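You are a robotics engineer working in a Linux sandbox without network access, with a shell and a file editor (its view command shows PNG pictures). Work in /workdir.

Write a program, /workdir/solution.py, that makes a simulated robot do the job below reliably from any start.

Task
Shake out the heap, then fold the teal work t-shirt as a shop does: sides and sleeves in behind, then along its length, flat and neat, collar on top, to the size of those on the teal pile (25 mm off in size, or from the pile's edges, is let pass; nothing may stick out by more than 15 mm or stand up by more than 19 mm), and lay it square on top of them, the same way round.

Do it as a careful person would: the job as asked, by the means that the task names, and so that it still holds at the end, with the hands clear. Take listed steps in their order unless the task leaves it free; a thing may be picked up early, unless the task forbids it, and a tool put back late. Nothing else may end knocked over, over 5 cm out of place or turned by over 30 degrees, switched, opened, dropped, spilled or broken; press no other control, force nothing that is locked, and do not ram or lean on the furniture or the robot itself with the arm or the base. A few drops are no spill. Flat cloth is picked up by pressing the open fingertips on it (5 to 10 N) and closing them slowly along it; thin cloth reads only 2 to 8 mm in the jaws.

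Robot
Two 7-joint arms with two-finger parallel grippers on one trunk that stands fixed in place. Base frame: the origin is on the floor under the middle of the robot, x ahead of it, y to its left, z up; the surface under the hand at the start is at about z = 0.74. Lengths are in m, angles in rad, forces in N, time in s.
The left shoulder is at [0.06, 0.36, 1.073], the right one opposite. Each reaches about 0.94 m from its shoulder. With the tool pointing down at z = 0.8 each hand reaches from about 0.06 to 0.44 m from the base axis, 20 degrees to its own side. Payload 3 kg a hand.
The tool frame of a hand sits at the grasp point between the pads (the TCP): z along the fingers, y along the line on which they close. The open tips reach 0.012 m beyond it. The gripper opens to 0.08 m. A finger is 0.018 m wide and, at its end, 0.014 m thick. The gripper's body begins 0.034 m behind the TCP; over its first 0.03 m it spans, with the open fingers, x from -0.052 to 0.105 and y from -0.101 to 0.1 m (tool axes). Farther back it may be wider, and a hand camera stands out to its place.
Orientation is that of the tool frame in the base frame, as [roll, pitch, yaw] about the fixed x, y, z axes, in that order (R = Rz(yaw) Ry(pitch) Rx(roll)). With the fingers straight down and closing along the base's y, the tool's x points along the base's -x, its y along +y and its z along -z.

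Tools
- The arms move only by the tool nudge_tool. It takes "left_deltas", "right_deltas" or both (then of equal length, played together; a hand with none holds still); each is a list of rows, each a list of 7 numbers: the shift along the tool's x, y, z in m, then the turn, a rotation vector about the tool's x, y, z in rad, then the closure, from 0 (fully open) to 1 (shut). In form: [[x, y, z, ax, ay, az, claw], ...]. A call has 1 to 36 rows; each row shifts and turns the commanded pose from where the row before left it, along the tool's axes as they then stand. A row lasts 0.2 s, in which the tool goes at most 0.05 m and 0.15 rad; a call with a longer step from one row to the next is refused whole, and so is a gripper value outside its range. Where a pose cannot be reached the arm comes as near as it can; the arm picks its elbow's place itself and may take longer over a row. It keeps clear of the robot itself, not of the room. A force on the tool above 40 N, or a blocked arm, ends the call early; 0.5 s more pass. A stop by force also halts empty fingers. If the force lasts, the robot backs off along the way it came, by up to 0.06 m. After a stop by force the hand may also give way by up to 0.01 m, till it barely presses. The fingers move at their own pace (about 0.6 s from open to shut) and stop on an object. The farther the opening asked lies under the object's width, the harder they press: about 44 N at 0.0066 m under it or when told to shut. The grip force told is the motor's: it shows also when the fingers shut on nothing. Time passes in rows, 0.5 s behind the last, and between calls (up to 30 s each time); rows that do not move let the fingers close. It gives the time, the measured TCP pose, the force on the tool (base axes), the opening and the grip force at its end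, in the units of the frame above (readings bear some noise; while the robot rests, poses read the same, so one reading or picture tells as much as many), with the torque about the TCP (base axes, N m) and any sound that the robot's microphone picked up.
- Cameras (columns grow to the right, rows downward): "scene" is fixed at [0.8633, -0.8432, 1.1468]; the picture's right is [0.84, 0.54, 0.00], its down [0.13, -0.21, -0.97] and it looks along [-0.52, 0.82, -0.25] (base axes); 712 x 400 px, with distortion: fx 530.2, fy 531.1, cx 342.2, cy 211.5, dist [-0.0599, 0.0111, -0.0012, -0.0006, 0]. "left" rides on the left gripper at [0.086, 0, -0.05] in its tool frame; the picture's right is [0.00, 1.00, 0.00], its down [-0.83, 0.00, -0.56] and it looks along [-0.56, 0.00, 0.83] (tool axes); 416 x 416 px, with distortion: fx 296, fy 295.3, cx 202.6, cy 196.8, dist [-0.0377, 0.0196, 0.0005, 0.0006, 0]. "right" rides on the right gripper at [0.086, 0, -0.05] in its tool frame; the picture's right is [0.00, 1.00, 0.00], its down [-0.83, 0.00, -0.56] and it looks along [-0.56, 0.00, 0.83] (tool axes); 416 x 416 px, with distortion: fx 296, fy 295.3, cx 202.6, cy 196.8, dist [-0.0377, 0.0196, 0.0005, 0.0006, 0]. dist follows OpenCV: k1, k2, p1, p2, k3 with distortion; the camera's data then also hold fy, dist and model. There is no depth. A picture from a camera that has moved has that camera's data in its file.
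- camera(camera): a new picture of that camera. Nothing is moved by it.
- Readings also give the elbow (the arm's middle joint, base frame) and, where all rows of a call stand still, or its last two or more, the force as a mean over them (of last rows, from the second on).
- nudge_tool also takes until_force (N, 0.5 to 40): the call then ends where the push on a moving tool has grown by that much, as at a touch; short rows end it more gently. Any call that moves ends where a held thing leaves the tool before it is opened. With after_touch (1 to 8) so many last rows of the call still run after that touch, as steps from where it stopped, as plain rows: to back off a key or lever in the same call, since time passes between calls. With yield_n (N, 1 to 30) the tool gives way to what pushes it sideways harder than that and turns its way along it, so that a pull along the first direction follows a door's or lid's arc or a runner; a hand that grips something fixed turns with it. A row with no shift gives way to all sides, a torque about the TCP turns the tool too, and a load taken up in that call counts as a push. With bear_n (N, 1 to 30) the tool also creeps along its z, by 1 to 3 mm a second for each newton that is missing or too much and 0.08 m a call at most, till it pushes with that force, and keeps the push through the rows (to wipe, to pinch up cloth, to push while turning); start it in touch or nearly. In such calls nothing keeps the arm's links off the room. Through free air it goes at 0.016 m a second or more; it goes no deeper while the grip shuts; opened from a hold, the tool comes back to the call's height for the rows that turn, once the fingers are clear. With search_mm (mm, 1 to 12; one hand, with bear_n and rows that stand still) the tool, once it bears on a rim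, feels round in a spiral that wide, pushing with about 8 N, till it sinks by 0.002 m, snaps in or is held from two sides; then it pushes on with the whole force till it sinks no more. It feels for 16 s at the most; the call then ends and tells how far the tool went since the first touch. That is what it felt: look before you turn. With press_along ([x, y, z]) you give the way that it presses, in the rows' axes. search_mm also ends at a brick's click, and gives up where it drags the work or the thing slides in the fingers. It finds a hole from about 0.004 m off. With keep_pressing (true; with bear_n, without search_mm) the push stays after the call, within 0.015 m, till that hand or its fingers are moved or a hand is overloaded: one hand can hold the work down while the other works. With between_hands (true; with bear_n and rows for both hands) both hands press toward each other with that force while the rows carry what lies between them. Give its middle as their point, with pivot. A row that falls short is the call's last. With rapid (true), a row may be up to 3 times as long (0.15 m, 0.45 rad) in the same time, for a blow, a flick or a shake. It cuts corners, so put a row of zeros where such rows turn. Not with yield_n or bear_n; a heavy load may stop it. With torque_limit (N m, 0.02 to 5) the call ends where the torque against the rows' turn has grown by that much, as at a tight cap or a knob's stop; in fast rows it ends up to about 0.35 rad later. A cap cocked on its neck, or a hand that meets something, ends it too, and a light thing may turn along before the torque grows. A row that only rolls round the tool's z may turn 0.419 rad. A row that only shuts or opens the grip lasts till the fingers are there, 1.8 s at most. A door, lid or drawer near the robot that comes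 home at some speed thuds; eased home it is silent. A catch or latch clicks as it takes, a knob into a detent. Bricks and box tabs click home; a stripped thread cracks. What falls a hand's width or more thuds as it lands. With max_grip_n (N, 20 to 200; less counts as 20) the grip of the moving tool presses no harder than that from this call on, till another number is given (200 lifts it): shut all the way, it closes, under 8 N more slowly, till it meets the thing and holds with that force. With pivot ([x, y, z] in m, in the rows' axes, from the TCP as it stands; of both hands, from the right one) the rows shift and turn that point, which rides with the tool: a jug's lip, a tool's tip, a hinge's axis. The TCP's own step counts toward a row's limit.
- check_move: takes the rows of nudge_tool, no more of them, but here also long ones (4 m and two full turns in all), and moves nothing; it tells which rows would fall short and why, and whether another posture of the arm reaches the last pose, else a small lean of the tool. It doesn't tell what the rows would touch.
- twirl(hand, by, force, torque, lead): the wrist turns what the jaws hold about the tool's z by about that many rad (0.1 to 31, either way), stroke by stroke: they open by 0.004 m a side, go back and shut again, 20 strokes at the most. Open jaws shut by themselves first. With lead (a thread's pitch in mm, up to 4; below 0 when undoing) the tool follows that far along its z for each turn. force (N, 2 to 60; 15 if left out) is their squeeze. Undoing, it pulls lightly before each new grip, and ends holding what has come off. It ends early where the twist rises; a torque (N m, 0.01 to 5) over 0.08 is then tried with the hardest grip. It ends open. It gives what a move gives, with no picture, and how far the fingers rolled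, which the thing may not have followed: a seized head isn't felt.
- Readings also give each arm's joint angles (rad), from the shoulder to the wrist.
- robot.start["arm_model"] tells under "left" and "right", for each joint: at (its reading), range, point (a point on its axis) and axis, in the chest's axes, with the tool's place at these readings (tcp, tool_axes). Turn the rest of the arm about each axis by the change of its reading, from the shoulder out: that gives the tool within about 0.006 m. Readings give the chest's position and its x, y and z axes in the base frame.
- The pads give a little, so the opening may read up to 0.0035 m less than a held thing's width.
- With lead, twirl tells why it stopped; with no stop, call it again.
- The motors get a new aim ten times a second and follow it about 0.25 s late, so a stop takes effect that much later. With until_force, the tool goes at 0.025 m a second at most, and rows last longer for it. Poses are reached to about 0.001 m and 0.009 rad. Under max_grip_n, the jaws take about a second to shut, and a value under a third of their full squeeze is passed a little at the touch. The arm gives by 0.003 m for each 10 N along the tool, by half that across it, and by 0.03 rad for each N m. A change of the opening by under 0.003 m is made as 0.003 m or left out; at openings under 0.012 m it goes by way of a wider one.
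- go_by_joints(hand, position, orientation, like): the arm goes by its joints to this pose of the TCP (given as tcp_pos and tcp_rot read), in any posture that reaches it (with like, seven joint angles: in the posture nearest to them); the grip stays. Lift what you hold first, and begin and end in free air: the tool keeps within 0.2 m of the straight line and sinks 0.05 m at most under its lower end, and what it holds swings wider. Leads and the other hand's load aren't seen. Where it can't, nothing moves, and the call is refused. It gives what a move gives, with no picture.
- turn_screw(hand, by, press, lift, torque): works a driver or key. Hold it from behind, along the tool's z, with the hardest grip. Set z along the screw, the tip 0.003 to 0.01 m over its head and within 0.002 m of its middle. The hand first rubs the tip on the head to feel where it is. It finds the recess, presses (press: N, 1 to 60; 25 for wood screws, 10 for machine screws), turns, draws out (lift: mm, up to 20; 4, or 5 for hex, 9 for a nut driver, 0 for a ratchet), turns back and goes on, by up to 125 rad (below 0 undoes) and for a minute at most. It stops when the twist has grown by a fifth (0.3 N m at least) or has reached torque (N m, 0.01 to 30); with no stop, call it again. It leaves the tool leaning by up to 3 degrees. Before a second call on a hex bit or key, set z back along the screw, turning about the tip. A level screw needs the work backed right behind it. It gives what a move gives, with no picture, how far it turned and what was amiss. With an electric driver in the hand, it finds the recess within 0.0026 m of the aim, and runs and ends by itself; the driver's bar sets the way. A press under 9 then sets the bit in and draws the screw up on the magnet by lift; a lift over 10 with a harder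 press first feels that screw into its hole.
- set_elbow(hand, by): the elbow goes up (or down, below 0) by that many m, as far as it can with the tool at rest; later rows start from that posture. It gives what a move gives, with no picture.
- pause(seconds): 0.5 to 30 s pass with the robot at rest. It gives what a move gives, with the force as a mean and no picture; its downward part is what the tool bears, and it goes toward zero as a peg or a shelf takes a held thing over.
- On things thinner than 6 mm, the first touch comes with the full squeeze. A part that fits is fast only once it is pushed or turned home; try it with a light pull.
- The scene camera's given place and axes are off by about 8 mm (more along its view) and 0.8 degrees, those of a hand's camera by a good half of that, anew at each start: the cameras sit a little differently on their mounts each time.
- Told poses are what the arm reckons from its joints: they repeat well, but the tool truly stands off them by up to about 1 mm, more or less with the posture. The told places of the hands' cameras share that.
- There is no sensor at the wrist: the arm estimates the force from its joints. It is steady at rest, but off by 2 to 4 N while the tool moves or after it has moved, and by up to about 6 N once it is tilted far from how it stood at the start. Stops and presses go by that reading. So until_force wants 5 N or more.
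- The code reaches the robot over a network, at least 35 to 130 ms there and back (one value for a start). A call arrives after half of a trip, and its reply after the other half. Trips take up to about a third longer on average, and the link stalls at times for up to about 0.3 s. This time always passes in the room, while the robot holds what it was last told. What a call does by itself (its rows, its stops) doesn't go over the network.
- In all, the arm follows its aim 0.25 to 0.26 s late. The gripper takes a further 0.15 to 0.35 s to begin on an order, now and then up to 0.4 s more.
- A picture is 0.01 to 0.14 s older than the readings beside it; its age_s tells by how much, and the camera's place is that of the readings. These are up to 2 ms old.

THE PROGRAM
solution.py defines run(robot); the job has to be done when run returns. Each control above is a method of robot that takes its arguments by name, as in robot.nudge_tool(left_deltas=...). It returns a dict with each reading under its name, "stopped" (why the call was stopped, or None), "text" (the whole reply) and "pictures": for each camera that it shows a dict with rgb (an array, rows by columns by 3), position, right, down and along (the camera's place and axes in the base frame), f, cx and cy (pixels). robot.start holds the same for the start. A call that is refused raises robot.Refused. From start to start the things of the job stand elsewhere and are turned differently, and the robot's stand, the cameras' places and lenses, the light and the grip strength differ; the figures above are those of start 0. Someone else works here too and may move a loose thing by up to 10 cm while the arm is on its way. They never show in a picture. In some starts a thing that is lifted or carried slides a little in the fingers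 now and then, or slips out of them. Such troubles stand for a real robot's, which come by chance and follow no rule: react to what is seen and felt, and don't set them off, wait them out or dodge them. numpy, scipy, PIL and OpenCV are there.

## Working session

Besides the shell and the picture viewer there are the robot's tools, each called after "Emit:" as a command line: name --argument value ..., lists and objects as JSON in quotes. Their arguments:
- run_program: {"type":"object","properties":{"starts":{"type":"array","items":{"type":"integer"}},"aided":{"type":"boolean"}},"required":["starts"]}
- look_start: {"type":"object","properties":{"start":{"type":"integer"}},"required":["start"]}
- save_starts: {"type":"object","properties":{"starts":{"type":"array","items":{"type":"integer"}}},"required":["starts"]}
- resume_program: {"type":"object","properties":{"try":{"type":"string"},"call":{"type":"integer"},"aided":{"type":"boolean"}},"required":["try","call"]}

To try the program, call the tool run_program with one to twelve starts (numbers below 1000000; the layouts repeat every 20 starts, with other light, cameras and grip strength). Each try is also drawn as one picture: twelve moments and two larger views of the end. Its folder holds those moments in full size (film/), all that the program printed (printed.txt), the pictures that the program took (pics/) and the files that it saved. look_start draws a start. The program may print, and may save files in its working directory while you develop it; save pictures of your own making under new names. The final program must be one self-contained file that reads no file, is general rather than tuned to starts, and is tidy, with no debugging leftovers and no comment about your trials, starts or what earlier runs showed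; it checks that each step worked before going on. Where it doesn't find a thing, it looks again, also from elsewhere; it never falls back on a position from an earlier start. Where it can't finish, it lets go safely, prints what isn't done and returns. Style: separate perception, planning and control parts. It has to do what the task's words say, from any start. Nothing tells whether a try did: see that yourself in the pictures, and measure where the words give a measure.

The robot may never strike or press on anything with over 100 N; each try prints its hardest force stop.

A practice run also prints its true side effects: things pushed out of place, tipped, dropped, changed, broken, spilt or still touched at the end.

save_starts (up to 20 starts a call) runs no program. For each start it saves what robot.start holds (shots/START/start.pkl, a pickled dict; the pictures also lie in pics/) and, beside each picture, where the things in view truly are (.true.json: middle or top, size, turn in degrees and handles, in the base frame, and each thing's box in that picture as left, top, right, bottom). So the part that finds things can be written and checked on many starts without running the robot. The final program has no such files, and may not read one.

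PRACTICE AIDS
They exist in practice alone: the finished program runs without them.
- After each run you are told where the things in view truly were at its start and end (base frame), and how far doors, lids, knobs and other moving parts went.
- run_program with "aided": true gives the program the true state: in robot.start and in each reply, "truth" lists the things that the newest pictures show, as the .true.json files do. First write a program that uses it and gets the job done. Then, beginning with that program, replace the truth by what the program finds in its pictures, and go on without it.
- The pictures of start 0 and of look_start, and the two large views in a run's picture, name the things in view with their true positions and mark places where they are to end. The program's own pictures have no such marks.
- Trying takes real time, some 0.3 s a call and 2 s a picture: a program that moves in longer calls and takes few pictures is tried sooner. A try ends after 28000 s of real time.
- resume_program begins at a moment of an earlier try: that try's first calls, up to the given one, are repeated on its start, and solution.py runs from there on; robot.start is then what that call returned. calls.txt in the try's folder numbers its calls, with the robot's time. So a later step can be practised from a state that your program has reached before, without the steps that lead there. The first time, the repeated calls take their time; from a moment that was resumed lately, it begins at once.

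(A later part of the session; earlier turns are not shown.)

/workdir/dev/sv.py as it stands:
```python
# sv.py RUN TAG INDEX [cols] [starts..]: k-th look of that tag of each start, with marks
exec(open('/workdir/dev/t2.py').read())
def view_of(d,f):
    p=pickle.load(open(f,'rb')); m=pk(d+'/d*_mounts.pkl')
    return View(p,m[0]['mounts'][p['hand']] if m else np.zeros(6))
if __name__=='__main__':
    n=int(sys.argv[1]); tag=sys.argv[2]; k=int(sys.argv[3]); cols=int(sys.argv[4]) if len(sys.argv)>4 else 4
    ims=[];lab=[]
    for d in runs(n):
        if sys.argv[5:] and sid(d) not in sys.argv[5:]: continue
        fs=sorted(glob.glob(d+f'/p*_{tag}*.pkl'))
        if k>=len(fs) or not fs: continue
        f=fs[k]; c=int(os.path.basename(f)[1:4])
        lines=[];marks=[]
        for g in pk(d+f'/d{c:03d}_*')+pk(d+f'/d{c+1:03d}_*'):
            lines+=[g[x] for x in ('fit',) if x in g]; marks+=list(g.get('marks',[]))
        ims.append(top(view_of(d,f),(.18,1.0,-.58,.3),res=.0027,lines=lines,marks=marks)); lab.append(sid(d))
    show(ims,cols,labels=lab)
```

```bash
cd /workdir; cat src/5_job.py src/9_dev.py build.py dev/v30.py
```

```text
# ------------------------------------------------------------------- the job

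FOLDING_PLACE = Frame((0.25, -0.125), rad(6))
MIDDLE_Y = -0.12
DIAGONAL = 0.65
SHIRT_LENGTH = 0.68
SIDE_SLACK = 0.055
LENGTH_SLACK = 0.04
SWING_ROWS = 7
ATTEMPTS = 4


def require(condition, complaint):
    if not condition:
        raise Trouble(complaint)


class Job:
    def __init__(self, robot):
        self.arms = Arms(robot)
        self.pile = None
        self.home = None
        self.face_down = False

    # Looking

    def calibrate(self):
        """Find how each hand camera sits on its mount, from four views of the table."""
        views = {hand: [] for hand in HANDS}
        for eye, target, yaw in [((0.35, 0.18, 1.15), (0.5, 0.2), 40), ((0.62, 0.2, 1.2), (0.5, 0.2), -160),
                                 ((0.5, 0.3, 1.25), (0.52, 0.1), -70), ((0.38, 0.22, 1.4), (0.55, 0.12), 0)]:
            self.arms.go({hand: camera_pose(hand, vec(eye[0], MIDDLE_Y + SIDE[hand] * eye[1], eye[2]),
                                            vec(target[0], MIDDLE_Y + SIDE[hand] * target[1], TABLE),
                                            SIDE[hand] * rad(yaw)) for hand in HANDS})
            for hand in HANDS:
                views[hand].append(self.arms.look(hand))
        self.arms.mounts = {hand: calibrate(views[hand]) for hand in HANDS}
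        dbg('mounts', mounts=self.arms.mounts)  #DEV

    def survey(self):
        """Look down with both cameras, from elsewhere if need be; finds the pile and returns the shirt's patch."""
        arms = self.arms
        for dx, dy in ((0, 0), (0.08, -0.15), (-0.05, 0.15)):
            arms.go({"left": camera_pose("left", vec(0.40 + dx, 0.02 + dy, 1.42), vec(0.64 + dx, dy - 0.08, TABLE), 0),
                     "right": camera_pose("right", vec(0.40 + dx, dy - 0.42, 1.42), vec(0.62 + dx, dy - 0.44, TABLE), 0)})
            for hand in HANDS:
                arms.unwind(hand)
            views = [arms.look(hand) for hand in HANDS]
            self.pile = track_pile(views[1], self.pile) if self.pile else find_pile(views[1])
            if self.pile and find_shirt(views, self.pile):
                return self.shirt_in(views)
        raise Trouble("the shirt or the pile is not in sight")

    def shirt_in(self, views):
        shirt = find_shirt(views, self.pile)
        require(shirt, "the shirt is not in sight")
        dbg('shirt', self.pile.origin, np.degrees(self.pile.turn), shirt.area, shirt=shirt.outline, pile=self.pile.corners())  #DEV
        return shirt

    def body(self, shirt, guess):
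        body = fit_body(shirt, guess)
        dbg('body', body.origin, np.degrees(body.turn), body.length, body.width)  #DEV
        dbg('edges', [[round(edge_at(shirt, body, v, side) * 1000) for v in np.arange(-0.575, 0, 0.05)] for side in (1, -1)])  #DEV
        return body

    # Moving both hands

    def pair(self, x, z, apart):
        """Both hands side by side, with the cloth between them."""
        return {hand: pose(hand, vec(x, MIDDLE_Y + SIDE[hand] * apart / 2, z), 0) for hand in HANDS}

    def raised(self):
        return {hand: shifted(self.arms.here(hand), dz=0.15 * (self.arms.place(hand)[2] < 0.85)) for hand in HANDS}

    def carry(self, pairs, **options):
        self.arms.go({hand: [pair[hand] for pair in pairs] for hand in HANDS}, **options)

    def tighten(self, most):
        """Move the hands apart till the cloth is taut; returns how far apart they should stay."""
        arms = self.arms
        way = unit(arms.place("left") - arms.place("right"))
        arms.go({hand: shifted(arms.here(hand), *(SIDE[hand] * most / 2 * way)) for hand in HANDS},
                slack=1, until_force=5)
        arms.check_grip(HANDS)
        apart = norm(arms.place("left") - arms.place("right")) - 0.012
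        dbg('apart', apart)  #DEV
        return apart

    def put_down(self):
        """Lower cloth that hangs from a hand onto the middle of the table, open both hands and raise them."""
        arms = self.arms
        with contextlib.suppress(Trouble):
            if any(arms.holds(hand) and arms.place(hand)[2] > TABLE + 0.25 for hand in HANDS):
                self.carry([self.raised(), self.pair(0.55, 1.3, 0.3), self.pair(0.55, TABLE + 0.12, 0.3)])
        with contextlib.suppress(Trouble):
            arms.let_go(HANDS, 0.15)

    # Opening the heap

    def pinch_tip(self, hand, shirt, tip):
        inward = shirt.inward(tip)
        dbg('tip', hand, tip, inward, marks=[tip])  #DEV
        require(can_pinch(hand, tip + 0.02 * inward, self.pile), f"the {hand} hand cannot get at the shirt's tip")
        self.arms.pinch({hand: pinch_pose(hand, tip + 0.02 * inward, inward)})

    def take_lobe(self, shirt):
        """Pinch the part that sticks out most; returns the hand that holds it."""
        for place in shirt.lobes():
            for hand in V['first']:
                if can_pinch(hand, place + 0.02 * shirt.inward(place), self.pile):
                    self.pinch_tip(hand, shirt, place)
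                    return hand
        raise Trouble("the shirt is out of reach")

    def hang(self, hand, over):
        """Lift the shirt clear of the table; returns the length that hangs down."""
        arms, other = self.arms, OTHER[hand]
        grip = vec(0.52, MIDDLE_Y - 0.02, 1.6)
        watch = camera_pose(other, vec(0.36, grip[1] + 0.62 * SIDE[other], 1.05), vec(*grip[:2], 1.05))
        arms.go({hand: [pose(hand, vec(*over, max(arms.place(hand)[2], 1.0))), pose(hand, grip, lean=rad(80))],
                 other: [shifted(arms.here(other), dz=0.1 * (arms.place(other)[2] < 1.1)), watch]}, calm=SWING_ROWS)
        arms.check_grip([hand])
        length = hanging_length(arms.look(other), self.pile, arms.place(hand))
        dbg('length', hand, length)  #DEV
        require(length > 0.15, "the shirt does not hang from the hand")
        return length

    def take_lowest(self, hand, length):
        """Trail the lowest tip onto the table and pinch it with the other hand."""
        arms, other = self.arms, OTHER[hand]
        way = vec(0, SIDE[hand])
        spot = vec(0.55, MIDDLE_Y) - 0.1 * way
        touch = pose(hand, vec(*spot, TABLE + length + 0.02))
        trailed = pose(hand, vec(*(spot + 0.38 * way), TABLE + max(length - 0.2, 0.15)))
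        watch = camera_pose(other, vec(*(spot - 0.1 * way), 1.2), vec(*(spot + 0.07 * way), TABLE), angle(way))
        arms.go({hand: [touch, trailed], other: [arms.here(other), watch]}, calm=SWING_ROWS)
        shirt = self.shirt_in([arms.look(other)])
        self.pinch_tip(other, shirt, shirt.tip(-way))

    def lay_diagonal(self, keeper, length):
        """Trail the shirt out on the table from both hands; one keeps its hold, the other looks."""
        arms, free, apart = self.arms, OTHER[keeper], length - 0.06
        self.carry([self.raised(), self.pair(0.78, 1.24, apart)], calm=6)
        arms.check_grip(HANDS)
        self.carry([self.pair(0.78, 1.18, apart), self.pair(0.40, 0.94, apart), self.pair(0.36, 0.84, apart - 0.02)])
        arms.let_go([free])
        arms.go({free: camera_pose(free, vec(0.45, MIDDLE_Y + SIDE[free] * 0.15, 1.35), vec(0.6, MIDDLE_Y, TABLE), 0)})
        return arms.look(free)

    def take_sleeves(self, shirt):
        """Work round the shirt from tip to tip till each hand holds the sleeve that lays it face down.

        Hung by a sleeve, its lowest tip is the far corner of the hem. Trailed out by these two,
        it shows its collar, and the other sleeve lies farthest off."""
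        arms, hand, over = self.arms, self.take_lobe(shirt), shirt.middle
        for _ in range(6):
            length, other = self.hang(hand, over), OTHER[hand]
            self.take_lowest(hand, length)
            if length < DIAGONAL:
                over = (arms.place("left") + arms.place("right"))[:2] / 2
                arms.go({hand: pose(hand, vec(*arms.place(hand)[:2], TABLE + 0.1))})
                arms.let_go([hand])
                hand = other
                continue
            view = self.lay_diagonal(hand, length)
            shirt = self.shirt_in([view])
            collar = find_collar(shirt)
            hem_side = "left" if collar and collar.along[1] > 0 else "right"
            front = collar and shows_front(view, collar)
            far = shirt.tip(unit(vec(1, 0.6 * SIDE[hem_side])))
            dbg('diagonal', hand, bool(collar), front, hem_side)  #DEV
            if front and hem_side == other:
                return self.pinch_tip(other, shirt, far)
            arms.let_go([hand])
            hand, over = hem_side if front else "right", shirt.middle
            arms.go({OTHER[hand]: pose(OTHER[hand], vec(0.35, SIDE[OTHER[hand]] * 0.4, 1.15))})
            self.pinch_tip(hand, shirt, far)
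        raise Trouble("the shirt does not open")

    def show_hem(self):
        """Hold the shirt by its sleeves and trail its hem out on the table."""
        self.carry([self.raised(), self.pair(0.62, 1.32, 0.57)])
        apart = self.tighten(0.14)
        self.carry([self.pair(0.86, 1.3, apart)], calm=6)
        self.carry([self.pair(0.86, 1.23, apart), self.pair(0.42, 1.0, apart), self.pair(0.35, 0.84, apart - 0.05)])
        self.arms.let_go(HANDS)

    def shake_and_lay(self, corners):
        """Take both hem corners, shake the shirt out and lay it with its collar toward the robot."""
        arms, place = self.arms, FOLDING_PLACE
        across = unit(corners["left"] - corners["right"])
        down = -perp(across)
        grips = {hand: corners[hand] - 0.018 * down - 0.015 * SIDE[hand] * across for hand in HANDS}
        dbg('hem', corners, marks=list(corners.values()))  #DEV
        arms.pinch({hand: pinch_pose(hand, grips[hand], across, angle(down) - SIDE[hand] * np.pi) for hand in HANDS})

        def held(v, z, apart):
            return {hand: sheet_pose(hand, vec(*place.point(v, SIDE[hand] * apart / 2), z),
                                     place.turn + np.pi, place.along) for hand in HANDS}

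        self.carry([self.raised(), held(0.2, 1.42, norm(grips["left"] - grips["right"]) - 0.03)], calm=SWING_ROWS)
        apart = self.tighten(0.1)
        flicks = [held(0.2, z, apart) for z in (1.5, 1.5, 1.39, 1.39) * 2 + (1.42,)]
        arms.play({hand: [shifted(f[hand], closure=1) for f in flicks] for hand in HANDS}, rapid=True)
        arms.check_grip(HANDS)
        self.carry([held(-0.04, 1.42, apart)], calm=SWING_ROWS)
        self.carry([held(v, z, apart) for v, z in np.linspace((-0.04, TABLE + 0.46), (V['hem'], TABLE + 0.04), 8)])
        arms.check_grip(HANDS)
        arms.let_go(HANDS)

    def open_out(self):
        shirt = self.survey()
        if not (self.face_down and find_hem(shirt)):
            self.face_down = False
            self.take_sleeves(shirt)
            self.show_hem()
            shirt = self.survey()
        corners = find_hem(shirt)
        require(corners, "the hem does not lie out")
        self.face_down = True
        self.shake_and_lay(corners)

    # Folding

    def fold_side(self, hand, shirt, body, hinges):
        """Turn one side in: its own hand takes the hem corner, the other reaches under for the sleeve."""
        arms, side, other = self.arms, SIDE[hand], OTHER[hand]
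        holds = {other: sleeve_end(shirt, body, side, other), hand: (-0.028, edge_at(shirt, body, -0.03, side) - V['inset'])}
        grips = {h: body.point(v, side * u) for h, (v, u) in holds.items()}
        landings = {h: body.point(v, side * (2 * hinges(v) - u + SIDE_SLACK)) for h, (v, u) in holds.items()}
        dbg('grips', holds, marks=[*grips.values(), *landings.values()])  #DEV
        clear = pose(hand, vec(0.7, grips[hand][1], 1.25), body.turn + np.pi)
        arms.go({hand: clear, other: low_pose(other, vec(0.4, MIDDLE_Y - side * 0.05, 1.0), 30)})
        arms.pinch({other: low_pose(other, vec(*grips[other], TABLE + 0.012), 30)})
        lifted = low_pose(other, vec(*(grips[other] - 0.01 * side * body.across), TABLE + 0.05))
        arms.go({other: [shifted(arms.here(other), dz=0.03), lifted]})
        arms.pinch({hand: pinch_pose(hand, grips[hand], body.across, body.turn + np.pi)}, V['opening'])
        yaw = arms.here(hand)[3]
        arms.go({hand: [upright_pose(hand, p, yaw) for p in fold_arc(grips[hand], landings[hand], 0.7, 0.02, 0.032)],
                 other: [low_pose(other, p) for p in fold_arc(grips[other], landings[other], 0.6, 0.045, 0.04)]}, step=0.04)
        arms.check_grip(HANDS)
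        arms.wipe_off(HANDS, -0.025 * side * body.across)
        arms.go({hand: clear})

    def fold_sides(self):
        width = self.pile.width - V['narrow']
        shirt = self.survey()
        body = self.body(shirt, FOLDING_PLACE)
        require(find_hem(shirt) and HEM[0] < body.width < HEM[1], "the shirt does not lie flat")
        self.fold_side("right", shirt, body, lambda v: width / 2)
        shirt = self.survey()
        body = self.body(shirt, body)
        self.fold_side("left", shirt, body, lambda v: width - edge_at(shirt, body, np.clip(v, -0.45, -0.05), -1))

    def fold_length(self):
        """Bring the hem over to the shoulders; returns the frame of the strip."""
        arms, shirt = self.arms, self.survey()
        strip = self.body(shirt, FOLDING_PLACE)
        require(abs(strip.width - self.pile.width) < 0.06, "the sides are not folded in")
        fold, arcs, poses = self.pile.length + 0.01 - SHIRT_LENGTH, {}, {}
        holds = {hand: SIDE[hand] * (edge_at(shirt, strip, -0.08, SIDE[hand]) - 0.025) for hand in HANDS}
        level = next((v for v in np.arange(-0.06, -0.2, -0.005)
                      if all(stretch(hand, vec(*strip.point(v, u), TABLE + 0.012), (0, 0)) < 0.70 for hand, u in holds.items())), None)
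        require(level, "the hem is out of reach")
        dbg('length fold', fold, level)  #DEV
        for hand, u in holds.items():
            grip, landing = strip.point(level, u), strip.point(2 * fold - level + LENGTH_SLACK, u)
            poses[hand] = pinch_pose(hand, grip, strip.along)
            arcs[hand] = [upright_pose(hand, p, poses[hand][3]) for p in fold_arc(grip, landing, 0.6, 0.017, 0.05)]
        arms.pinch(poses)
        arms.go(arcs, step=0.04)
        arms.check_grip(HANDS)
        arms.let_go(HANDS)
        return strip

    # Stacking

    def push_board(self, goal, side):
        """Slide the board with the right hand's open fingertips against one long edge."""
        arms, tracks = self.arms, push_tracks(self.pile, goal, side)
        dbg('push', self.pile.origin, np.degrees(self.pile.turn), goal.origin, np.degrees(goal.turn), [np.degrees(t[-1].turn) for t in tracks])  #DEV

        def against(frame, z, back=0.0):
            return pushing_pose(frame, back, z, side > 0)

        start, end = tracks[0][0], tracks[-1][-1]
        arms.go({"right": [against(start, 1.0, 0.03), against(start, TABLE + 0.1, 0.03), against(start, TABLE + 0.019, 0.02)]}, slack=0.01)
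        z = arms.touch_down("right") + 0.002
        for track in tracks:
            arms.go({"right": [against(track[0], z, 0.02)]}, step=0.03)
            arms.go({"right": [against(frame, z) for frame in track] + [against(track[-1], z, 0.02)]}, step=0.012, slack=0.012)
            require(arms.place("right")[2] < z + 0.003, "the fingers ride up on the board")
        arms.go({"right": [against(end, z + 0.01, 0.03), against(end, 1.0, 0.03)]})
        self.pile = self.pile.moved_to(goal)

    def lay_on_pile(self, shirt, strip):
        """Lift the packet by its fold, which turns it face up, and lay it on the pile collar first."""
        arms, pile = self.arms, self.pile
        end = end_of(shirt, strip)
        edges = {hand: SIDE[hand] * edge_at(shirt, strip, end - 0.03, SIDE[hand]) for hand in HANDS}
        holds = {hand: edges[hand] - SIDE[hand] * V['grip'] for hand in HANDS}
        half = (holds["left"] - holds["right"]) / 2 + 0.002
        length = SHIRT_LENGTH + end
        dbg('packet', end, edges, length)  #DEV
        dbg('edges', [[round(edge_at(shirt, strip, v, side) * 1000) for v in np.arange(-0.575, end, 0.025)] for side in (1, -1)])  #DEV
        arms.pinch(carrying_poses(strip, end - 0.012, holds, TABLE + 0.014))
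        track, centred = laying_track(pile, length), {hand: SIDE[hand] * half for hand in HANDS}
        self.carry([carrying_poses(strip, end - back, holds, TABLE + up) for back, up in ((0.03, 0.1), (0.12, 0.3), (0.14, length + 0.11))]
                   + [carrying_poses(pile, track[0][0], centred, track[0][1] + 0.01)], calm=SWING_ROWS)
        arms.check_grip(HANDS)
        arms.robot.camera(camera='scene')  #DEV
        self.carry([carrying_poses(pile, v, centred, z) for v, z in track], step=0.03)
        arms.let_go(HANDS)

    def stack(self, strip):
        shirt = self.survey()
        self.home = self.pile
        self.push_board(place_beside(shirt, self.pile), -1)
        self.lay_on_pile(self.survey(), strip)
        self.inspect()
        self.return_board()
        self.inspect()
        dev_stereo(self)  #DEV

    def return_board(self):
        if self.home and norm(self.pile.origin - self.home.origin) > 0.025:
            self.push_board(self.home, 1)

    def inspect(self):
        arms = self.arms
        arms.go({"left": pose("left", vec(0.4, 0.1, 1.2)),
                 "right": camera_pose("right", vec(*self.pile.point(-0.1, 0), 1.3), vec(*self.pile.origin, PILE_TOP), self.pile.turn)})
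        view = arms.look("right")
        self.pile = track_pile(view, self.pile)
        dbg('pile', self.pile.origin, np.degrees(self.pile.turn))  #DEV
        arms.robot.camera(camera='scene')  #DEV


V = dict(inset=0.014, opening=PINCH_OPENING, first=("right", "left"), hem=0.61, narrow=0.0, grip=0.018)


def run(robot):
    job = Job(robot)
    job.calibrate()
    for _ in range(ATTEMPTS):
        try:
            job.open_out()
            job.fold_sides()
            job.stack(job.fold_length())
            return
        except Trouble as trouble:
            print("Trouble:", trouble)
            dbg('TROUBLE', trouble)  #DEV
            job.put_down()
            if job.home:
                return


import pickle, sys, time
_log = open('log.txt', 'w')
np.set_printoptions(precision=3, suppress=True, linewidth=200)
_state = dict(n=0, t0=time.time(), k=0)
def _fmt(a):
    if isinstance(a, (float, np.floating)): return '%.3f' % a
    if isinstance(a, dict): return '{' + ', '.join(f'{k}: {_fmt(v)}' for k, v in a.items()) + '}'
    if isinstance(a, (list, tuple)): return '[' + ', '.join(map(_fmt, a)) + ']'
    return str(a)
def dbg(tag, *a, **data):
    print('  *', tag, *map(_fmt, a), file=_log, flush=True)
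    if data:
        _state['k'] += 1
        pickle.dump(data, open(f"d{_state['n']:03d}_{_state['k']:02d}_{tag}.pkl", 'wb'))
class _Proxy:
    def __init__(s, r): s.r = r; s.start = r.start; s.Refused = r.Refused
    def __getattr__(s, name):
        def call(**kw):
            f = sys._getframe(1); names = []
            while f and len(names) < 2:
                if f.f_code.co_name not in ('send', 'play', 'go', 'look', '<listcomp>', '<dictcomp>'): names.append(f.f_code.co_name)
                f = f.f_back
            if _state.get('clock', 0) > _state.get('cap', 470): raise _Cap()
            rep = getattr(s.r, name)(**kw); _state['clock'] = rep.get('clock', 0); _state['n'] += 1; n = _state['n']
            if name == 'camera':
                c = kw['camera']; pic = dict(rep['pictures'][c]); pic['truth'] = rep.get('truth'); pic['hand'] = c
                if c in HANDS: pic['tcp'] = rep.get(c + '_tcp_pos'); pic['rot'] = rep.get(c + '_tcp_rot')
                pickle.dump(pic, open(f'p{n:03d}_{names[0]}_{c}.pkl', 'wb'))
                t = [t for t in rep.get('truth') or [] if 'work' in t['name']]
                for q in rep.get('truth') or []:
                    if 'timber' not in q['name'] and names[0] in ('inspect', 'push_board') and c != 'scene': print('    TRUE', {k: q[k] for k in q if k not in ('box', 'handles')}, file=_log)
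                print(f'#{n} camera {c}', *([] if not t else [{k: t[0][k] for k in ('own_corners', 'neck', 'top_z', 'lies_open')}]), file=_log, flush=True)
            elif name == 'check_move': pass
            else:
                hs = [h for h in HANDS if h + '_deltas' in kw or kw.get('hand') == h]
                print(f'#{n}', '<'.join(names), 't=%.1f real=%.0f' % (rep['clock'], time.time() - _state['t0']), rep.get('stopped') or '',
                      *[f"\n    {h[0]} p={np.array(rep[h+'_tcp_pos'])} F={rep[h+'_contact_force']} w={rep[h+'_gripper_width']} q={np.round(rep[h+'_joint angles'],1).tolist()}" for h in hs], file=_log, flush=True)
                for l in rep['text'].splitlines():
                    if 'out of reach' in l or 'sound' in l or 'thud' in l: print('    NOTE', l, file=_log)
                if not rep['text'].startswith('clock'): print('    TEXT', rep['text'].split('clock:')[0].strip(), file=_log, flush=True)
            return rep
        return call
_run = run
def run(robot):
    _state['rng'] = np.random.default_rng(int(next(iter(robot.start['pictures'].values()))['rgb'].sum())) if robot.start.get('pictures') else np.random.default_rng(0)
    if 'vary' in globals(): vary(_state['rng']); dbg('variant', V)
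    try: _run(_Proxy(robot))
    except _Cap: dbg('CAP')
class _Cap(Exception): pass
def dev_stereo(job):
    a, p = job.arms, job.pile
    for v, u, z in ((-0.16, 0.1, 1.2), (-0.16, -0.1, 1.2), (0.0, 0.0, 1.24), (-0.04, 0.4, 0.93)):
        try:
            a.go({"right": camera_pose("right", vec(*p.point(v, u), z), vec(*p.origin, 0.81), p.turn if z > 1 else p.turn - QUARTER)}); a.look("right")
        except Trouble as t: dbg('stereo', t)
    a.go({"right": pose("right", vec(0.4, -0.4, 1.2))})
import sys,glob
final='--final' in sys.argv
extra=[a for a in sys.argv[1:] if a.endswith('.py')]
parts=[f for f in sorted(glob.glob('/workdir/src/[1-8]*.py'))]
text=''.join(open(f).read() for f in parts+extra)
if final: text=''.join(l for l in text.splitlines(True) if not l.rstrip().endswith('#DEV'))
else: text+=open('/workdir/src/9_dev.py').read()
open('/workdir/solution.py','w').write(text)
compile(text,'solution.py','exec'); print(len(text.splitlines()),'lines')
def vary(rng):
    V['first'] = ("left", "right") if rng.random() < 0.3 else ("right", "left")
    V['opening'] = [PINCH_OPENING, 1 - 0.035 / 0.08][rng.integers(2)]
    V['grip'] = [0.018, 0.035][rng.integers(2)]
```

```bash
cd /workdir; ls dev runs | head -120; cat dev/g4.py; cat dev/st.py; cat dev/g1.py; cat dev/g2.py; cat dev/st2.py
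```

```text
dev:
base.py
cam.py
e1.py
e2.py
e3.py
e4.py
f1.py
f2.py
f3.py
g1.py
g2.py
g3.py
g4.py
ik.py
k1.py
k2.py
k3.py
k4.py
lg.sh
m0.png
m1.png
m11.py
mont.py
pics.py
q.py
sc.py
st.py
st2.py
sv.py
t2.py
t3.py
t4.py
tools.py
v.png
v1.png
v30.py
x1.py
x2.py
x3.py
x4.py
x5.py
x6.py
x7.py
x8.py

runs:
002_start1
003_start0
004_start0
004_start1
004_start12
004_start4
005_start4
006_start12
007_start1
008_start1
009_start1
010_start0
010_start1
010_start11
010_start18
010_start9
011_start0
011_start1
011_start11
011_start14
011_start18
011_start2
011_start3
011_start4
011_start5
011_start6
011_start7
011_start8
012_start0
012_start1
012_start11
012_start14
012_start18
012_start2
012_start3
012_start4
012_start5
012_start6
012_start7
012_start8
013_start11
014_start11
015_start11
016_start11
017_start11
018_start11
019_start11
020_start11
021_start11
022_start11
023_start11
024_start11
025_start11
026_start11
027_start11
028_start11
029_start11
030_start20
030_start22
030_start23
030_start24
030_start25
030_start27
030_start28
030_start29
030_start32
030_start34
030_start36
030_start37
exec(open('/workdir/dev/st.py').read().split("if __name__=='__main__':\n    n=int(sys.argv[1]); ims=[];lab=[]")[0])
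ims=[];lab=[]
for s in ('24','28','25'):
    d='/workdir/runs/030_start'+s
    best=None
    f=sorted(glob.glob(d+'/p*_survey_right.pkl'))[0]; v=view_of(d,f)
    t=[q for q in pickle.load(open(f,'rb'))['truth'] if 'folded' in q['name']]; q=max(t,key=lambda q:q['centre'][2]); p=Rectangle(q['centre'][:2],rad(q['yaw']+90),.372,.286)
    c=p.origin; ims.append(bright(top(v,(c[0]-.22,c[0]+.22,c[1]-.2,c[1]+.2),res=.001,z=.786,lines=[p.corners()],grid=False))); lab.append(s)
show(ims,3,labels=lab,out='dev/v1.png')
ims=[];lab=[]
for d in runs(30):
    g=sorted(glob.glob(d+'/d*_grips.pkl'))
    if not g: continue
    c=int(os.path.basename(g[0])[1:4]); m=pickle.load(open(g[0],'rb'))['marks']
    a=bright(top(view_of(d,glob.glob(d+f'/p{c:03d}*')[0]),(.2,.55,-.5,-.12),res=.002,marks=m[:1])); b=bright(top(view_of(d,glob.glob(d+f'/p{c-1:03d}*')[0]),(.2,.55,-.12,.28),res=.002))
    ims.append(np.hstack([a,b])); lab.append(sid(d))
show(ims,3,labels=lab,out='dev/v2.png')
a,b=cv2.imread('dev/v1.png'),cv2.imread('dev/v2.png'); W=max(a.shape[1],b.shape[1]); P=lambda i:np.pad(i,((0,0),(0,W-i.shape[1]),(0,0))); cv2.imwrite('dev/v.png',np.vstack([P(a),P(b)]))
# stereo height maps
exec(open('/workdir/dev/sv.py').read().split("if __name__")[0])
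def sweep(views,fr,vr,ur,zs,res=.002,win=4):
    Vv,Uu=np.meshgrid(np.arange(*vr,res),np.arange(*ur,res),indexing='ij'); P=fr.point(Vv,Uu); C=[]
    G=[]
    for v in views:
        g=np.log(v.rgb.astype(np.float32).mean(2)+6); G.append(cv2.GaussianBlur(g,(0,0),.6))
    B=lambda a,s:cv2.GaussianBlur(a,(0,0),s)
    for z in zs:
        I=[v.sample(g,at_height(P,z)) for v,g in zip(views,G)]; I=[i-B(i,5) for i in I]; I=[i/np.sqrt(B(i*i,win)+1e-5) for i in I]
        C.append(np.mean([B(I[a]*I[b],win) for a in range(len(I)) for b in range(a)],0))
    C=1-np.array(C); S=np.zeros_like(C)
    from scipy.ndimage import grey_erosion
    pen=-np.minimum(abs(np.arange(-12,13))*.05,.6)[:,None]
    for ax in (1,2):
        for sg in (1,-1):
            c=np.moveaxis(C,ax,0)[::sg]; L=c[0]; o=[L]
            for k in range(1,len(c)):
                m=L.min(0); L=c[k]+np.minimum(grey_erosion(L,structure=pen,mode='nearest'),m+.9)-m; o.append(L)
            S+=np.moveaxis(np.array(o)[::sg],0,ax)
    H=zs[S.argmin(0)]; H=cv2.medianBlur(H.astype(np.float32),5)
    pts=np.dstack([P,H]); rgb=views[-1].sample(views[-1].rgb,pts); cl=np.all([v.sample(v.cloth,pts)>.5 for v in views],0)
    return H,rgb,cl
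def paint(H,cl,lo,hi):
    im=cv2.applyColorMap(np.clip((H-lo)/(hi-lo)*255,0,255).astype(np.uint8),cv2.COLORMAP_TURBO)[...,::-1].copy(); im[~cl]//=4; return im
def bright(im):
    g=im.astype(float); sel=g[...,1]>g[...,0]*1.25; m=np.median(g[...,1][sel]) if sel.any() else 100
    return np.clip(g*125/m,0,255).astype(np.uint8)
def true_pile(d):
    for f in sorted(glob.glob(d+'/p*.pkl'))[::-1]:
        t=[q for q in pickle.load(open(f,'rb'))['truth'] or [] if 'folded' in q['name']]
        if t: q=max(t,key=lambda q:q['centre'][2]); return Rectangle(q['centre'][:2],rad(q['yaw']+90),.372,.286)
if __name__=='__main__':
    n=int(sys.argv[1]); ims=[];lab=[]
    for d in runs(n):
        if sys.argv[2:] and sid(d) not in sys.argv[2:]: continue
        R=sorted(glob.glob(d+'/p*_dev_stereo_right.pkl'))[-4:-1]
        if not R: continue
        p=true_pile(d); H,rgb,cl=sweep([view_of(d,f) for f in R],p,(-.22,.22),(-.19,.19),np.arange(.775,.845,.001))
        inner=np.zeros_like(cl); inner[32:-32,38:-38]=1
        print(sid(d),'top pct 10/50/90/99.5',(np.percentile(H[inner&cl],[10,50,90,99.5])-.788)*1000)
        for im in (bright(rgb),paint(H,cl,.788,.838)):
            im=cv2.resize(im,None,fx=1.5,fy=1.5); cv2.rectangle(im,(int(47*.75),int(34*.75)),(int(333*.75),int(406*.75)),(255,255,255),1); ims.append(im); lab.append(sid(d))
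    show(ims,6,labels=lab)
# g1.py RUN [starts]: stages of each start, top views
exec(open('/workdir/dev/sv.py').read().split("if __name__")[0])
n=int(sys.argv[1]); ims=[];lab=[]
def norm_im(im):
    g=im.astype(float); sel=g[...,1]>g[...,0]*1.25
    m=np.median(g[...,1][sel]) if sel.any() else 100
    return np.clip(g*125/m,0,255).astype(np.uint8)
for d in runs(n):
    if sys.argv[2:] and sid(d) not in sys.argv[2:]: continue
    L=sorted(glob.glob(d+'/p*_survey_left.pkl')); R=sorted(glob.glob(d+'/p*_inspect_right.pkl'))
    if not R: continue
    for f in L[-5:-1]:
        ims.append(norm_im(top(view_of(d,f),(.2,.96,-.5,.24),res=.0024))); lab.append(sid(d))
    t=[q for q in pickle.load(open(R[-1],'rb'))['truth'] if 'folded' in q['name']]
    v=view_of(d,R[-1]); c=v.on_plane([v.centre],PILE_TOP)[0]
    ims.append(norm_im(top(v,(c[0]-.228,c[0]+.228,c[1]-.222,c[1]+.222),res=.00144,z=.8,grid=False))); lab.append(sid(d))
show(ims,5,labels=lab)
exec(open('/workdir/dev/sv.py').read().split("if __name__")[0])
n=int(sys.argv[1]); ims=[];lab=[]
for d in runs(n):
    if sys.argv[2:] and sid(d) not in sys.argv[2:]: continue
    R=sorted(glob.glob(d+'/p*_dev_stereo_right.pkl'))
    if not R: continue
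    g=lambda f:pickle.load(open(f,'rb'))['rgb']
    S=sorted(glob.glob(d+'/p*_scene.pkl'))
    ims+=[cv2.resize(g(R[-1])[90:298,:],None,fx=1.3,fy=1.3),cv2.resize(g(S[-3])[0:400,100:500],None,fx=.675,fy=.675),cv2.resize(g(S[-2])[220:400,60:420],None,fx=1.5,fy=1.5)]; lab+=[sid(d)]*3
show(ims,3,labels=lab)
# st2.py RUN K [starts]: stereo of the K-th survey counted from the first side fold (0 flat, 1 one side, 2 strip, 3 packet)
exec(open('/workdir/dev/st.py').read().split("if __name__=='__main__':\n    n=int(sys.argv[1]); ims=[];lab=[]")[0])
n=int(sys.argv[1]); ims=[];lab=[]; K=int(sys.argv[2])
for d in runs(n):
    if sys.argv[3:] and sid(d) not in sys.argv[3:]: continue
    g=sorted(glob.glob(d+'/d*_grips.pkl'))
    if not g: continue
    c=int(os.path.basename(g[0])[1:4])
    L=[f for f in sorted(glob.glob(d+'/p*_survey_left.pkl')) if int(os.path.basename(f)[1:4])>=c-1]; R=[f for f in sorted(glob.glob(d+'/p*_survey_right.pkl')) if int(os.path.basename(f)[1:4])>=c-1]
    if len(R)<=K: continue
    fr=Frame((0.25,-0.125),rad(6)); w=.38 if K<2 else .2
    vs=[view_of(d,f) for f in (R[K],L[K])]
    H,rgb,cl=sweep(vs,fr,(-.03,.68 if K<3 else .45),(-w,w),np.arange(.72,.80,.001))
    for im in (bright(rgb),paint(H,cl,.74,.79)): ims.append(cv2.resize(im,None,fx=1.25,fy=1.25) if K>1 else im); lab.append(sid(d))
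show(ims,6 if K>1 else 4,labels=lab)
```

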